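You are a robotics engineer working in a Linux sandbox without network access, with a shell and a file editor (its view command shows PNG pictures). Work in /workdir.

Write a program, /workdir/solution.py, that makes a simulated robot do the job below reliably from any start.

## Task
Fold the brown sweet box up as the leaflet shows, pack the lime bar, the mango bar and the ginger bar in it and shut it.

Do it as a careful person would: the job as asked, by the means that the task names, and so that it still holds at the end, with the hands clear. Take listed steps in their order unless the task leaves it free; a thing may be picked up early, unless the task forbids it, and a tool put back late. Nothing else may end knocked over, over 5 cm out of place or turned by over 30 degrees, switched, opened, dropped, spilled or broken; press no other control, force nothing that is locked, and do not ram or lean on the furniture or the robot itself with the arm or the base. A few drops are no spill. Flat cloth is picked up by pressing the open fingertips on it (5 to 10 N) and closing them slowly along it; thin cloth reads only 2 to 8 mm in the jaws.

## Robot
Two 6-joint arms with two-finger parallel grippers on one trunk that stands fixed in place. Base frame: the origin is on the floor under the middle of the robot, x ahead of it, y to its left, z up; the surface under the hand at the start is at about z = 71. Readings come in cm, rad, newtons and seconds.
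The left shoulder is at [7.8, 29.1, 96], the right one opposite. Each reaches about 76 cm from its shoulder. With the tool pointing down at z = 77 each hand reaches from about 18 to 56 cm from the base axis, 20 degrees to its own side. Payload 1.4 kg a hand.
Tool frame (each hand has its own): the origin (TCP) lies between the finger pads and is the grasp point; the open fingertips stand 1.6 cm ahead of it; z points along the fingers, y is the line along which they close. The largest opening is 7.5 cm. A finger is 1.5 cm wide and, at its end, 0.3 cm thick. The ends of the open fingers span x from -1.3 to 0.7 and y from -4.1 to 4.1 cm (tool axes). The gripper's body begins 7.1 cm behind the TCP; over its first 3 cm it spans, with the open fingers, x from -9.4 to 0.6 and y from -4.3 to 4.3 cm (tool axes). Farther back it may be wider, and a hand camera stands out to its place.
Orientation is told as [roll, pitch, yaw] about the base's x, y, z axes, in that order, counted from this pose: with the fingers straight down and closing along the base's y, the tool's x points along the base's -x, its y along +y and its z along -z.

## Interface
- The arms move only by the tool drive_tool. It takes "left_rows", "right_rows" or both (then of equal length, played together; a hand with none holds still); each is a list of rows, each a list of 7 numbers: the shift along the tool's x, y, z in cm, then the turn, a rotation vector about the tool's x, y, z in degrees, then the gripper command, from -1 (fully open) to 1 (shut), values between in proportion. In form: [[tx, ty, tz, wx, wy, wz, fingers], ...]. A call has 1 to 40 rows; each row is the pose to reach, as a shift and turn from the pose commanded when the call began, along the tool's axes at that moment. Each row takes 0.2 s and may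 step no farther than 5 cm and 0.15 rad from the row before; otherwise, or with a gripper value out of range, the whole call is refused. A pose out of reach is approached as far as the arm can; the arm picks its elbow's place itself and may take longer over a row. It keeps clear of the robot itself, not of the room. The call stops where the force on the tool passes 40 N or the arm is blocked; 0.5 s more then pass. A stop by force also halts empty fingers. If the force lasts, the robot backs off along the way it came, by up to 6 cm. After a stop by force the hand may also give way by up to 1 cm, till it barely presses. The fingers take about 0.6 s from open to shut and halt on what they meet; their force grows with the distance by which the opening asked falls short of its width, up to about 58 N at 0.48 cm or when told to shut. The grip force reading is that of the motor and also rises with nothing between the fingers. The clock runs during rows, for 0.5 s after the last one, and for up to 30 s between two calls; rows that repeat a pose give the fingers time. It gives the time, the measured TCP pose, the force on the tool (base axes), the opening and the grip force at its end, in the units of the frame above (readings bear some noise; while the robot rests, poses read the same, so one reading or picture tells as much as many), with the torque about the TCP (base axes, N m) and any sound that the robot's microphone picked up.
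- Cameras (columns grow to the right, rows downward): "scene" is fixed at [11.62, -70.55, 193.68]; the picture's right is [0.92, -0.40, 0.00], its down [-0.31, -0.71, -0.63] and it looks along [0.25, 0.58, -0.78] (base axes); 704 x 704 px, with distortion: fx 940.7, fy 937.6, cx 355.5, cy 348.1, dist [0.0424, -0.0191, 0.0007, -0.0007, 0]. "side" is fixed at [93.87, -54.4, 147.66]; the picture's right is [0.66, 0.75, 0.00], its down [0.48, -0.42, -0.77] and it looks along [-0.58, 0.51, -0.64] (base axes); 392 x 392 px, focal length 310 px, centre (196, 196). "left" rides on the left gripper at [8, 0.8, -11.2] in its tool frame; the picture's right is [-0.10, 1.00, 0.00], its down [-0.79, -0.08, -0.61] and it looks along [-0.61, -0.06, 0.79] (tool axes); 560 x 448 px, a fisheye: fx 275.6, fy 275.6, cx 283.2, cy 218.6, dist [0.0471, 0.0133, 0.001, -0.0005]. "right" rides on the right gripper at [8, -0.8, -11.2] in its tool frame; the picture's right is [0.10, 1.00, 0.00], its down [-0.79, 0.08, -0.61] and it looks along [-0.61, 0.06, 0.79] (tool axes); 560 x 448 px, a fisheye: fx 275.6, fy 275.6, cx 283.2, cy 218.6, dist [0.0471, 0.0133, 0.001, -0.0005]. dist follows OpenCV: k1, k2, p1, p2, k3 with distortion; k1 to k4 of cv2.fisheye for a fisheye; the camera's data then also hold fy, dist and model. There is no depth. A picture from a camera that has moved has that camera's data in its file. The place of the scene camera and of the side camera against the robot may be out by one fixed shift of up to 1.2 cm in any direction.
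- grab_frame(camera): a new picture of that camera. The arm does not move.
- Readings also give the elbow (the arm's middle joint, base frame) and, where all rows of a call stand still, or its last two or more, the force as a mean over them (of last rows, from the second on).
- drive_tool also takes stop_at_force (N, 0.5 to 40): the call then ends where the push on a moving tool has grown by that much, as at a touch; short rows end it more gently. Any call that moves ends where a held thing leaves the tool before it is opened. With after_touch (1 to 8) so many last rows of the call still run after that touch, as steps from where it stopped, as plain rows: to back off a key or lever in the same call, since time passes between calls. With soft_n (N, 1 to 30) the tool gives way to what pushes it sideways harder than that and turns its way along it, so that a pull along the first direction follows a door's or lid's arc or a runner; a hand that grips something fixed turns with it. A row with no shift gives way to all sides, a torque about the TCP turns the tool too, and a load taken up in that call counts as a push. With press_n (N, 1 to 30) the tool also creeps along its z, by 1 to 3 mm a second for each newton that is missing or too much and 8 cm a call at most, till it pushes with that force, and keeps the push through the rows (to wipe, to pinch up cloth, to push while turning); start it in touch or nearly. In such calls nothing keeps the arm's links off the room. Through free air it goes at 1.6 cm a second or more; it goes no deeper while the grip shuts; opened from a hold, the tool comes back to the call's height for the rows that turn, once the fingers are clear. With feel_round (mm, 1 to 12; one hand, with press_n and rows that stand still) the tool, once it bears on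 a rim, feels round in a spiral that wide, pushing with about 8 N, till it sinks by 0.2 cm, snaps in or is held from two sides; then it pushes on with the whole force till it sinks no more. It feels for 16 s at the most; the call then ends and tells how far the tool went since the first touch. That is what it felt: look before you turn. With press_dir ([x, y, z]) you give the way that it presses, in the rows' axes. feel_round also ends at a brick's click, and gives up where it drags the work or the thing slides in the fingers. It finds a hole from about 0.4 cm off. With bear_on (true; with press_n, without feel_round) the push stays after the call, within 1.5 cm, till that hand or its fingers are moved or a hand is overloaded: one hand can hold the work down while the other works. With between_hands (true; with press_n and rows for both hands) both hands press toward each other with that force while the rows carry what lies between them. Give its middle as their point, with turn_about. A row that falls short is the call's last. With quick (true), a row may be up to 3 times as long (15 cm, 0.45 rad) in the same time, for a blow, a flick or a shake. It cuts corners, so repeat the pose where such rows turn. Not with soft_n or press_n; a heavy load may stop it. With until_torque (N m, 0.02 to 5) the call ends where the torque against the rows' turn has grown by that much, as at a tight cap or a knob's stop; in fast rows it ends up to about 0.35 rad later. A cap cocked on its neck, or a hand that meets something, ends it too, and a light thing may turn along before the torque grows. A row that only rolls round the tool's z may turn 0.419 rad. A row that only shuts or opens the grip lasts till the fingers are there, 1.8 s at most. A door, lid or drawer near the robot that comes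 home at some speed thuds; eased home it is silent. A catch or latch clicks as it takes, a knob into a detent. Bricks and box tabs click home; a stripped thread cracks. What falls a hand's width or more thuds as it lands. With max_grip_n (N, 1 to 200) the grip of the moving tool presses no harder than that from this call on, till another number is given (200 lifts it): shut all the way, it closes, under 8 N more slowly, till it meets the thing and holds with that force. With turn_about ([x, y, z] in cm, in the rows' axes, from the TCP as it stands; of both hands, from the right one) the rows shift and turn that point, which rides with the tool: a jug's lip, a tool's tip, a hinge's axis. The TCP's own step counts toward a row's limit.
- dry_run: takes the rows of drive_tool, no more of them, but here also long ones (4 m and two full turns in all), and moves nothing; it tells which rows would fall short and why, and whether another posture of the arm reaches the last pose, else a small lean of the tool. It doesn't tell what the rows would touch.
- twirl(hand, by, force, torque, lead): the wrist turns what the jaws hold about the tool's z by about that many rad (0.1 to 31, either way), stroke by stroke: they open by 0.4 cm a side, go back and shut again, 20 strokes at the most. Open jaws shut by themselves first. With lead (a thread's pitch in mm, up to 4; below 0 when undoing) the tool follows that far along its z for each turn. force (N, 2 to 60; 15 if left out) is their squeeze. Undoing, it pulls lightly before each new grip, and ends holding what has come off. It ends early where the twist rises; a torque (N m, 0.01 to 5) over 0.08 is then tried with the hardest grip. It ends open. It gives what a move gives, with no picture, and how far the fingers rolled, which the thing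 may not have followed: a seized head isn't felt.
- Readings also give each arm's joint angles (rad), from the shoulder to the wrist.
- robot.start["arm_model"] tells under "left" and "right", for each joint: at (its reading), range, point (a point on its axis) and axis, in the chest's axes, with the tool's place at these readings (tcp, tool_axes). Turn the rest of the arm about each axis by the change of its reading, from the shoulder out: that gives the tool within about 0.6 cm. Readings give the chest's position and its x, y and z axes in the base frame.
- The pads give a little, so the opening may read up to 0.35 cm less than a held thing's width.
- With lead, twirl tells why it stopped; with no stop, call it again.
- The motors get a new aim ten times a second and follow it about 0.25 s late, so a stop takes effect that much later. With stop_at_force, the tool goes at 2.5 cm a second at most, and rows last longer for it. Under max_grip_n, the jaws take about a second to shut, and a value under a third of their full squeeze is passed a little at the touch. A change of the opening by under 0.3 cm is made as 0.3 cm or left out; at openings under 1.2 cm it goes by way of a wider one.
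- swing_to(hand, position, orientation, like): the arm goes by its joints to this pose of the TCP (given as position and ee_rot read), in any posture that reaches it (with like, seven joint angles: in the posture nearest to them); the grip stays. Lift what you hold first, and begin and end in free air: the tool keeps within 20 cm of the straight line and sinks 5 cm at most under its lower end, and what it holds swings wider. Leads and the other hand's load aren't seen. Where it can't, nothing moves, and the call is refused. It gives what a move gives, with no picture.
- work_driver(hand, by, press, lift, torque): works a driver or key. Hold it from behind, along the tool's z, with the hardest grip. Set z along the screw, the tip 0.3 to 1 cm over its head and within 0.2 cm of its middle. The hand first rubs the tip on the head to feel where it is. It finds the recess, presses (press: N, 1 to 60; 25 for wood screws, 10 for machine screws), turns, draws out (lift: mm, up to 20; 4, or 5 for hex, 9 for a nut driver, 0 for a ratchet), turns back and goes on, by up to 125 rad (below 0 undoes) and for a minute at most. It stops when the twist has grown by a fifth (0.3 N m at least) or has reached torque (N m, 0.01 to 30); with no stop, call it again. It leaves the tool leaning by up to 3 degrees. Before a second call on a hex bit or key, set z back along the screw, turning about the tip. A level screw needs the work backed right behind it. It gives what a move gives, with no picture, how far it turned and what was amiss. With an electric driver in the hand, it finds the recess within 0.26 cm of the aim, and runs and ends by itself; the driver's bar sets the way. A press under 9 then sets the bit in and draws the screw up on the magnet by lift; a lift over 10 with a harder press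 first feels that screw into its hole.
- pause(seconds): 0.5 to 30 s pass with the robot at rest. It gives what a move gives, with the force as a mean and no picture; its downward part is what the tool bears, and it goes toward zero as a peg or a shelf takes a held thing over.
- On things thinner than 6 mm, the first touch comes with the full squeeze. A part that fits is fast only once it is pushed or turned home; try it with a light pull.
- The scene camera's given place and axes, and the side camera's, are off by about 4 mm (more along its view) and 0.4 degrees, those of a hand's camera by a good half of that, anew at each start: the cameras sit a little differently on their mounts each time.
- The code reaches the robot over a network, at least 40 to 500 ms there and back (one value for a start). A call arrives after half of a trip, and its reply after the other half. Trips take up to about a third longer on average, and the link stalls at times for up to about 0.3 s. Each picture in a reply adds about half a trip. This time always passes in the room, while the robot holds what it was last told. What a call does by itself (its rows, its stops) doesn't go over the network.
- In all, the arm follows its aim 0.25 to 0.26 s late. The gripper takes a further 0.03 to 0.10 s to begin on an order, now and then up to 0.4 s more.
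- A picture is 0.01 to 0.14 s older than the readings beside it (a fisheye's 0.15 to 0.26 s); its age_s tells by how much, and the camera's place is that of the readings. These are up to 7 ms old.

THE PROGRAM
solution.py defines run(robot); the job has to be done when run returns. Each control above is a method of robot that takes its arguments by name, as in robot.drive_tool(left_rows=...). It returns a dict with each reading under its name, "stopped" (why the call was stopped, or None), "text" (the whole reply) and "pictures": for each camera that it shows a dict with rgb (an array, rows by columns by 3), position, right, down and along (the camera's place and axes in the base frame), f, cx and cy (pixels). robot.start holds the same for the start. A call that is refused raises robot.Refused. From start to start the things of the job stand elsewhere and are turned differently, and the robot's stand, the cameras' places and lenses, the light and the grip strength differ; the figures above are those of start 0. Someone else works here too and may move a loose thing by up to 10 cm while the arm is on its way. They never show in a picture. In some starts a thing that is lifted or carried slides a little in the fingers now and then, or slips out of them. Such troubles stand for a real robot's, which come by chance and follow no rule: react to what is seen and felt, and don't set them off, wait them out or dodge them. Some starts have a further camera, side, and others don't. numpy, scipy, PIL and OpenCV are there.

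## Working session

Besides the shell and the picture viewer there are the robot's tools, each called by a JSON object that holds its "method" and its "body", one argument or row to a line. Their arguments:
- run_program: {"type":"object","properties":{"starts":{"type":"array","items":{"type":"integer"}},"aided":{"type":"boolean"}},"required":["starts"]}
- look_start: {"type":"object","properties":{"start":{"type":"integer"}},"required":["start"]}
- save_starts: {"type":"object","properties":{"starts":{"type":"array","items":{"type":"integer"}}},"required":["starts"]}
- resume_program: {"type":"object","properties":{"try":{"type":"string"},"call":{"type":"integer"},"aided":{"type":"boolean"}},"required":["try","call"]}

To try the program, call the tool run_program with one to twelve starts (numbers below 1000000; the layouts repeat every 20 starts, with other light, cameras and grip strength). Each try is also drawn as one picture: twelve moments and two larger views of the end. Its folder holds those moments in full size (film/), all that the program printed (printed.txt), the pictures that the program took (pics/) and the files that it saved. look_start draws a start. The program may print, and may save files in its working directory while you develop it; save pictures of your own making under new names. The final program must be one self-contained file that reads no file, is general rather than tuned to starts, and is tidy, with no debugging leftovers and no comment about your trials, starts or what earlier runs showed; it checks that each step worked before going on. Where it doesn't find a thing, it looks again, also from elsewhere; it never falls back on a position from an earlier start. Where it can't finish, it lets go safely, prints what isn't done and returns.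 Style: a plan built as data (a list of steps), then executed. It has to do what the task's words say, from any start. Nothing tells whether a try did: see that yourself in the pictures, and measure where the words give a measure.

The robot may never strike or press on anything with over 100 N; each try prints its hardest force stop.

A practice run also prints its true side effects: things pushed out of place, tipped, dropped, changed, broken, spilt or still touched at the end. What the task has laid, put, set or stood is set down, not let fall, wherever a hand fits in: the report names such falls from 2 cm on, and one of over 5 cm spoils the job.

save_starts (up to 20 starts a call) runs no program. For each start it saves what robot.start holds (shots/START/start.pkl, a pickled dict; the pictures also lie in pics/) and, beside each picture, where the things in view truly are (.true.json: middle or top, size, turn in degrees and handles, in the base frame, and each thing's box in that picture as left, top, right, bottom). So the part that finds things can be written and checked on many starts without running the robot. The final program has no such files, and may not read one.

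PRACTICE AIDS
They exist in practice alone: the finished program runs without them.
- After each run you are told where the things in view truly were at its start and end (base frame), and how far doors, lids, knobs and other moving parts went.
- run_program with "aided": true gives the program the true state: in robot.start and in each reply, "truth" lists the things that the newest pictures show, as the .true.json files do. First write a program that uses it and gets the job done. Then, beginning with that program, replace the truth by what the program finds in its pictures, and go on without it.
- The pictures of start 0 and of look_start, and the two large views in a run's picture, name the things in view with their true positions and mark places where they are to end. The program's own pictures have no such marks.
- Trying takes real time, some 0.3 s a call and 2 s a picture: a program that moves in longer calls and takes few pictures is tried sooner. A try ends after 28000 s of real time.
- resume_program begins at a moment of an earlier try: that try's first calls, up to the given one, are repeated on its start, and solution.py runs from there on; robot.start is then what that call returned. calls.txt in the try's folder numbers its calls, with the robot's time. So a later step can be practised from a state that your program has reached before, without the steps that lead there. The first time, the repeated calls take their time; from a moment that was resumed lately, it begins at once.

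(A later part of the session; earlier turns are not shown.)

```bash
cd /workdir && wc -l src/*.py && ls runs | tail -12
```

```text
    76 src/a_geo.py
   205 src/b_arm.py
   128 src/c_box.py
   253 src/d_fit.py
   146 src/e_world.py
   241 src/f_rig.py
   219 src/h_pliers.py
    74 src/j_slide.py
    77 src/k_ears.py
   228 src/l_front.py
    85 src/m_lid.py
   201 src/n_bars.py
    91 src/o_shut.py
   101 src/p_plan.py
  2125 total
071_start2
071_start3
071_start4
071_start9
072_start0
072_start11
072_start16
072_start19
072_start2
072_start3
072_start4
072_start9
```

```bash
cd /workdir && cat src/l_front.py src/p_plan.py
```

```text
# ---------------------------------------------------------------- the front wall

LATCHED = {'front wall': 89.5, 'wall top': 78, 'inner wall': 101, 'left side': 88.7, 'right side': 88.7,
           'left front ear': 89.6, 'right front ear': 89.6}
SPRUNG = {'front wall': 53, 'wall top': 28, 'inner wall': 78, 'left side': 81, 'right side': 80}


def brace(rig, hand, push):
    """Lets the hand that holds the box down lean against a push along the box's y."""
    way = rig.holds[hand]
    rig.move(hand, [way.moved(force=way.force - push * rig.world.axes[:, 1])], speed=1.0)


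def facing(world, flip, y, z, tilt, gap=0.0, push=0.0, press=0.0, x=0.0):
    """Fingers that lean toward the lid, the nearer one with its tip at (x, y, z) of the box."""
    closing = world.axes @ (0, cos(tilt), sin(tilt))
    R = frame(world.axes @ (0, sin(tilt), -cos(tilt)), flip * closing)
    return Way(world.at(x, y, z) + gap / 2 * closing, R, gap, world.axes @ (0, push, -press))


def swinging(world, flip, tilt, middle, angle, radius, inward=0.0, onward=0.0):
    """Shut fingers at an angle round a crease of the front, pushing toward it and round it."""
    return facing(world, flip, middle[0] - radius * cos(angle), middle[1] + radius * sin(angle), tilt, 0,
                  inward * cos(angle) + onward * sin(angle), inward * sin(angle) - onward * cos(angle))


def plan_front(rig, strokes, what, tilts=(45, 40, 35)):
    options = [([way for ways in strokes(flip, tilt) for way in ways][::2], -0.004 * abs(tilt - tilts[0]), strokes(flip, tilt))
               for flip in (1, -1) for tilt in tilts]
    return rig.choose('right', options, what)


def crease_inner_wall(rig):
    """Pushes the raised inner wall right over, while the front wall, not yet creased, stays down."""
    world = rig.world

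    def strokes(flip, tilt):
        def round_crease(*step):
            return swinging(world, flip, tilt, (-12.55, 0.4), *step)

        start = world.angle('inner wall')
        arc = [(30, 3.2, 0, 0.5), (55, 3.0, 0, 1.5), (80, 2.9, 0.3, 2), (105, 2.9, 0.3, 2), (130, 2.9, 0.3, 2), (150, 2.9, 0.3, 2)]
        push = [round_crease(*step) for step in arc if step[0] > start - 8]
        _, y, _ = world.local(world.spot('inner wall', 5.0)[0])
        low = 1.0 if start < 45 else 2.5
        down = [facing(world, flip, min(y, -13) - 1.5, z, tilt) for z in (8, low)]
        under = [facing(world, flip, -15.6, low, tilt)] * int(start < 45)
        return down, under + push, [round_crease(angle, 3) for angle in (125, 95, 65)] + [facing(world, flip, -17, 9, tilt)]

    def act(down, push, back):
        brace(rig, 'left', 2)
        rig.move('right', down, speed=1.5, max_grip_n=10)
        rig.move('right', push, speed=0.7, rest=3)
        where(rig, 'right'); peek(rig, 'right')  # DEV
        rig.wait(4)
        rig.move('right', back, speed=1.2)
        world.stir(0.5)
        world.expect('inner wall', 85, 15)

    rig.achieve('right', lambda: plan_front(rig, strokes, 'the inner wall'), act, lambda: world.beyond('inner wall', 72),
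                'the inner wall does not stay folded')


def crease_front_wall(rig):
    """Takes the upright inner wall by its faces and lifts it till the front wall's crease gives."""
    world = rig.world

    def strokes(flip, tilt):
        def holding(angle, gap, up=0.0):
            lean = tilt - 0.15 * angle
            y, z = -7.15 - 5.4 * cos(angle) - 2.2 * sin(lean), 5.4 * sin(angle) + 2.2 * cos(lean)
            return facing(world, flip, y - gap / 2 * cos(lean), z - gap / 2 * sin(lean), lean, gap, up * sin(angle), -up * cos(angle), -2.5)

        start = world.angle('front wall')
        around = holding(start, 4.0)
        over = around.moved(-6 * around.R[:, 2])
        return [over, around], [holding(angle, 0, np.interp(angle, (start, 20), (0, 3))) for angle in np.linspace(start, 36, 6)]

    def act(down, lift):
        brace(rig, 'left', 0)
        rig.move('right', down, speed=1.5, max_grip_n=20)
        rig.move('right', lift[:1], rest=6)
        rig.move('right', lift, speed=0.5, rest=3)
        rig.insist('right', lift[-1], unit(lift[-1].force), 8)
        where(rig, 'right'); peek(rig, 'right')  # DEV
        rig.wait(4)
        rig.move('right', lift[3:4], speed=0.8)
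        rig.move('right', [Way(*rig.arms['right'].pose(), 4.5)], rest=3)
        rig.lift_off('right', 6.5)
        world.stir(0.5)
        world.expect('front wall', 18, 10)
        world.expect('inner wall', 65, 12)

    rig.achieve('right', lambda: plan_front(rig, strokes, 'the inner wall', (0, 5, 10)), act, lambda: world.beyond('front wall', 11),
                'the front wall does not come up')


def raise_front(rig):
    """Pushes the shut fingers under the corner of the creased front wall and swings it upright."""
    world = rig.world

    def strokes(flip, tilt):
        start = world.angle('front wall')
        arc = [(8, 5.6, 0.5, 0), (15, 5.0, 1.5, 1), (30, 4.8, 1.5, 2), (50, 4.4, 0.5, 2.5), (70, 4.0, 0, 2.5), (86, 3.8, 0, 2.5)]
        push = [swinging(world, flip, tilt, (-7.45, 0), *step) for step in arc if step[0] > start - 22]
        low = world.local(push[0].tip)[2]
        outer = min(world.local(world.spot('inner wall', out)[0])[1] for out in (0, 5))
        down = [facing(world, flip, outer - 1.5, z, tilt) for z in (8, low)]
        return down, push, [facing(world, flip, y, z, tilt) for y, z in ((-9.5, 3), (-13, 3), (-15, 10))]

    def act(down, push, back):
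        brace(rig, 'left', 2.5)
        rig.move('right', down, speed=1.5, max_grip_n=10)
        rig.move('right', push, speed=0.7, rest=3)
        where(rig, 'right'); peek(rig, 'right')  # DEV
        rig.wait(4)
        rig.move('right', back, speed=1.2)
        world.stir(0.5)
        world.expect('front wall', 46, 12)
        world.expect('inner wall', world.angle('inner wall'), 8)

    rig.achieve('right', lambda: plan_front(rig, strokes, 'the front wall'), act, lambda: world.beyond('front wall', 35),
                'the front wall does not stay up')


def roll_front(rig):
    """One finger stands the front wall up while the other rolls the inner wall over the ears; then they pinch them."""
    world = rig.world

    def strokes(flip, tilt):
        def behind(angle, radius, lean, gap, push, press):
            y, z = -7.15 - radius * cos(angle) - 0.15 * sin(angle), radius * sin(angle) - 0.15 * cos(angle)
            return facing(world, flip, y, z, lean, gap, push, press)

        point, _, normal = world.spot('inner wall', 3.1)
        _, y, z = world.local(point - 1.5 * normal)
        first = facing(world, flip, y - 3.9 * cos(tilt), z - 3.9 * sin(tilt), tilt, 3.9)
        up = [behind(angle, 4.2, tilt, 3.9, 1.8, 0) for angle in np.linspace(world.angle('front wall') + 12, 83, 3)]
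        roll = [(83, 3.4, tilt, 3.9, 1.5, 2.5), (82, 2.7, tilt, 4.0, 1, 5), (82, 2.0, 38, 3.9, 0.5, 7), (85, 1.9, 28, 3.2, 0.5, 7),
                (88, 1.8, 17, 2.3, 1, 6), (90, 1.7, 8, 1.6, 1, 4), (90, 1.6, 0, 1.1, 1, 2)]
        return [first.moved(4 * EZ), first], up, [behind(*step) for step in roll]

    down, up, roll = rig.approach('right', lambda: plan_front(rig, strokes, 'the inner wall'))
    rig.move('right', down, speed=1.5, max_grip_n=30)
    more = rig.guide('right', up, 4, speed=0.8)
    rig.guide('right', roll, 10, more, speed=0.8, spin=0.06)
    where(rig, 'right', 'rolled'); peek(rig, 'right')  # DEV
    return np.sign(roll[-1].R[:, 1] @ world.axes[:, 1])


def pinch_aside(rig, flip):
    """Slides the pinching fingers along the rolled wall, out of the left hand's way. Tells whether they still hold it."""
    world, arm = rig.world, rig.arms['right']

    def pinching(x, lean):
        way = facing(world, flip, -7.2, 1.8, 0, 1.1, x=x)
        return Way(way.tip, turn(world.axes[:, 1], -lean) @ way.R, 1.8)

    rig.move('right', [pinching(0, 0)], rest=3, max_grip_n=6)
    rig.guide('right', [pinching(-2, 20), pinching(-3.5, 40)], 4, speed=0.8, spin=0.06)
    rig.move('right', [Way(*arm.pose(), 0)], rest=7)
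    where(rig, 'right', 'pinch'); peek(rig, 'right')  # DEV
    return 0.7 < arm.opening < 1.7


def press_ridge(rig, y):
    """Presses the rolled wall's ridge down between the loosened right jaws, which then pinch the tabs into their slots."""
    world, left, right = rig.world, rig.arms['left'], rig.arms['right']

    def ridge(y, z):
        options = [Way(world.at(5.5, y, z), leaning(world.yaw - 90, tilt, -45), 0) for tilt in (25, 30, 35)]
        return rig.choose('left', [([way], -0.2 * k, way) for k, way in enumerate(options)], 'the top of the front wall')

    def jaws(gap, **options):
        rig.move('right', [pinch.moved((gap - 0.9) / 2 * world.axes[:, 1], gap)], rest=4, **options)

    rig.travel('left', ridge(-4.5, 8.2))
    rig.look('left')
    rig.guide('left', [ridge(y, 6.7)], 2, speed=0.8)
    rig.look('left')
    way, pinch = ridge(y, 5.0), Way(*right.pose(), 0)
    aside = rig.guide('left', [way.moved(0.7 * EZ)], 2, speed=0.8) * (1, 1, 0)
    rig.move('left', [way.moved(force=aside - 3 * EZ)], speed=0.8, rest=3)
    jaws(1.5)
    jaws(2.2)
    for force in (7, 11, 15, 19, 22, 25, 28):
        arrived = rig.move('left', [way.moved(force=aside - force * (EZ + 0.06 * world.axes[:, 1]))], speed=0.8, rest=2)
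        where(rig, 'left', force); peek(rig, 'left')  # DEV
        if not arrived or world.local(left.pose()[0])[2] < 4.5:
            break
    jaws(1.8, max_grip_n=30)
    jaws(0.5)
    rig.lift_off('left', 6)
    rig.move('right', [pinch], rest=3, max_grip_n=8)
    where(rig, 'right', 'latched'); peek(rig, 'right')  # DEV


def latch_front(rig):
    """Rolls the front wall over the ears till its tabs click home."""
    world, clicks = rig.world, rig.clicks
    if pinch_aside(rig, roll_front(rig)):
        rig.lift_off('left', 6)
        for panel, angle in {**LATCHED, 'wall top': 56, 'inner wall': 121}.items():
            world.expect(panel, angle, 1.5)
        for y in (-6.7, -6.95, -6.5):
            world.stir(0.6, 2, 0.5)
            press_ridge(rig, y)
            if rig.clicks > clicks:
                break
    if 'left' in rig.holds:
        rig.lift_off('left', 6)
    rig.park('left')
    gap = 4 if rig.clicks > clicks else OPEN
    rig.move('right', [Way(*rig.arms['right'].pose(), gap)], rest=4)
    rig.lift_off('right', 8)
    rig.park('right')
    world.stir(0.6, 2)
    if rig.clicks > clicks:
        for panel, angle in LATCHED.items():
            world.lock(panel, angle)
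    else:
        for panel, angle in SPRUNG.items():
            world.expect(panel, angle, 6)
    rig.survey('left')
    if not world.beyond('front wall', 84):
        raise Failed('the tabs of the front wall do not click home')


# ---------------------------------------------------------------- the plan

def find_box(rig):
    rig.world.update('left', rig.world.view('left', rig.robot.start['pictures']['left']))
    rig.survey('left')


Place = namedtuple('Place', 'x y yaw slack twist', defaults=(2.2, 6))
Hold = namedtuple('Hold', 'y azimuth tilt roll force')
Step = namedtuple('Step', 'what hand action arguments place hold', defaults=((), None, None))

IN_REACH, FOR_SIDES, FOR_FRONT, FOR_LID = Place(45.2, 17.5, 0, 2.8, 90), Place(40.5, 17.5, -10), Place(40, 10.5, -10), Place(42, 11.5, -13)
FROM_FRONT, BY_MIDDLE = Hold(-2.5, 75, 36, 90, 14), Hold(1, 75, 36, 90, 14)
FROM_BEHIND, FAR_BEHIND = Hold(2.5, -90, 33, 180, 20), Hold(4.2, -90, 38, 180, 14)

# Each step: the hand that works, where the box has to stand for it, and how the other hand holds its base down.
PLAN = [
    Step('find the blank', 'left', find_box),
    Step('fold the left side up', 'left', fold_flap, ('left side', 77, 141), IN_REACH),
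    Step('fold the right side up', 'left', fold_flap, ('right side', 77, 141), FOR_SIDES),
    Step('start the crease of the inner wall', 'left', fold_flap, ('inner wall', 25, 59), FOR_SIDES),
    Step('look with the right hand', 'right', Rig.survey, ('right',), FOR_SIDES),
    Step('fold the left back ear in', 'left', fold_ear, ('left', 'left back ear'), FOR_SIDES, FROM_FRONT),
    Step('fold the right back ear in', 'left', fold_ear, ('left', 'right back ear'), FOR_SIDES, FROM_FRONT),
    Step('fold the left front ear in', 'right', fold_ear, ('right', 'left front ear'), FOR_SIDES, FROM_BEHIND),
    Step('fold the right front ear in', 'right', fold_ear, ('right', 'right front ear'), FOR_SIDES, FROM_BEHIND),
    Step('crease the inner wall', 'right', crease_inner_wall, (), FOR_SIDES, FROM_BEHIND),
    Step('crease the front wall', 'right', crease_front_wall, (), FOR_SIDES, FROM_BEHIND),
    Step('fold the front wall up', 'right', raise_front, (), FOR_SIDES, FROM_BEHIND),
    Step('roll the front wall into its slots', 'right', latch_front, (), FOR_FRONT, FAR_BEHIND),
    Step('fold the right wing in', 'left', fold_flap, ('right lid wing', 85, 166), FOR_FRONT),
    Step('fold the left wing in', 'left', fold_flap, ('left lid wing', 85, 166), FOR_LID),
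    Step('fold the flap of the lid in', 'left', fold_flap, ('lid flap', 54, 113), FOR_LID),
    Step('crease the back wall', 'left', lift_lid, (), FOR_LID, BY_MIDDLE),
    Step('fold the back wall up', 'left', raise_back, (), FOR_LID, BY_MIDDLE),
    Step('pack the lime bar', 'right', pack_bar, ('lime', 4.4), FOR_LID),
    Step('pack the mango bar', 'right', pack_bar, ('mango', 0), FOR_LID),
    Step('pack the ginger bar', 'right', pack_bar, ('ginger', -4.4), FOR_LID),
    Step('shut the box', 'right', shut_box, (), FOR_LID),
]


def prepare(rig, step, before):
    """Brings the box to its place for a step, and the idle hand to its post."""
    idle = OTHER[step.hand]
    if rig.holds and step.hold == before.hold:
        return
    for holder in list(rig.holds):
        rig.park(OTHER[holder])
        rig.lift_off(holder, 9)
    if rig.place:
        place_box(rig)
    if step.hold:
        rig.park(step.hand)
        hold_down(rig, idle, *step.hold)
    else:
        rig.park(idle)


def clear_hands(rig):
    """Lets go of the card, draws both hands back and parks them."""
    for hand in sorted(HANDS, key=lambda hand: hand in rig.holds):
        arm = rig.arms[hand]
        with suppress(Failed, rig.robot.Refused):
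            if arm.grip > 2 and arm.opening > 0.2:
                rig.move(hand, [Way(*arm.pose(), min(arm.opening + 2, OPEN))], rest=3)
            if arm.pose()[0][2] < rig.world.origin[2] + 6:
                rig.lift_off(hand, 8)
        rig.holds.pop(hand, None)
        with suppress(Failed, rig.robot.Refused):
            rig.park(hand)


def carry_out(rig, step, before):
    """Does a step. After a failure it clears the hands, looks at the box anew and sets it straight. Tells whether it worked."""
    rig.place = step.place
    for attempt in range(3):
        try:
            if attempt > 0:
                rig.world.stir(1, 4, 3)
                rig.survey('left')
                rig.place = step.place and step.place._replace(slack=0.6 * step.place.slack, twist=0.7 * step.place.twist)
            prepare(rig, step, before)
            step.action(rig, *step.arguments)
            return True
        except (Failed, rig.robot.Refused) as trouble:
            print(f'{step.what}: {trouble}')
            clear_hands(rig)
    return False


def run(robot):
    rig = Rig(robot)
    for number, step in enumerate(PLAN):
        if not carry_out(rig, step, PLAN[number - 1]):
            print('Not done:', '; '.join(left.what for left in PLAN[number:]))
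            return
        print('Done:', step.what)
    clear_hands(rig)
```

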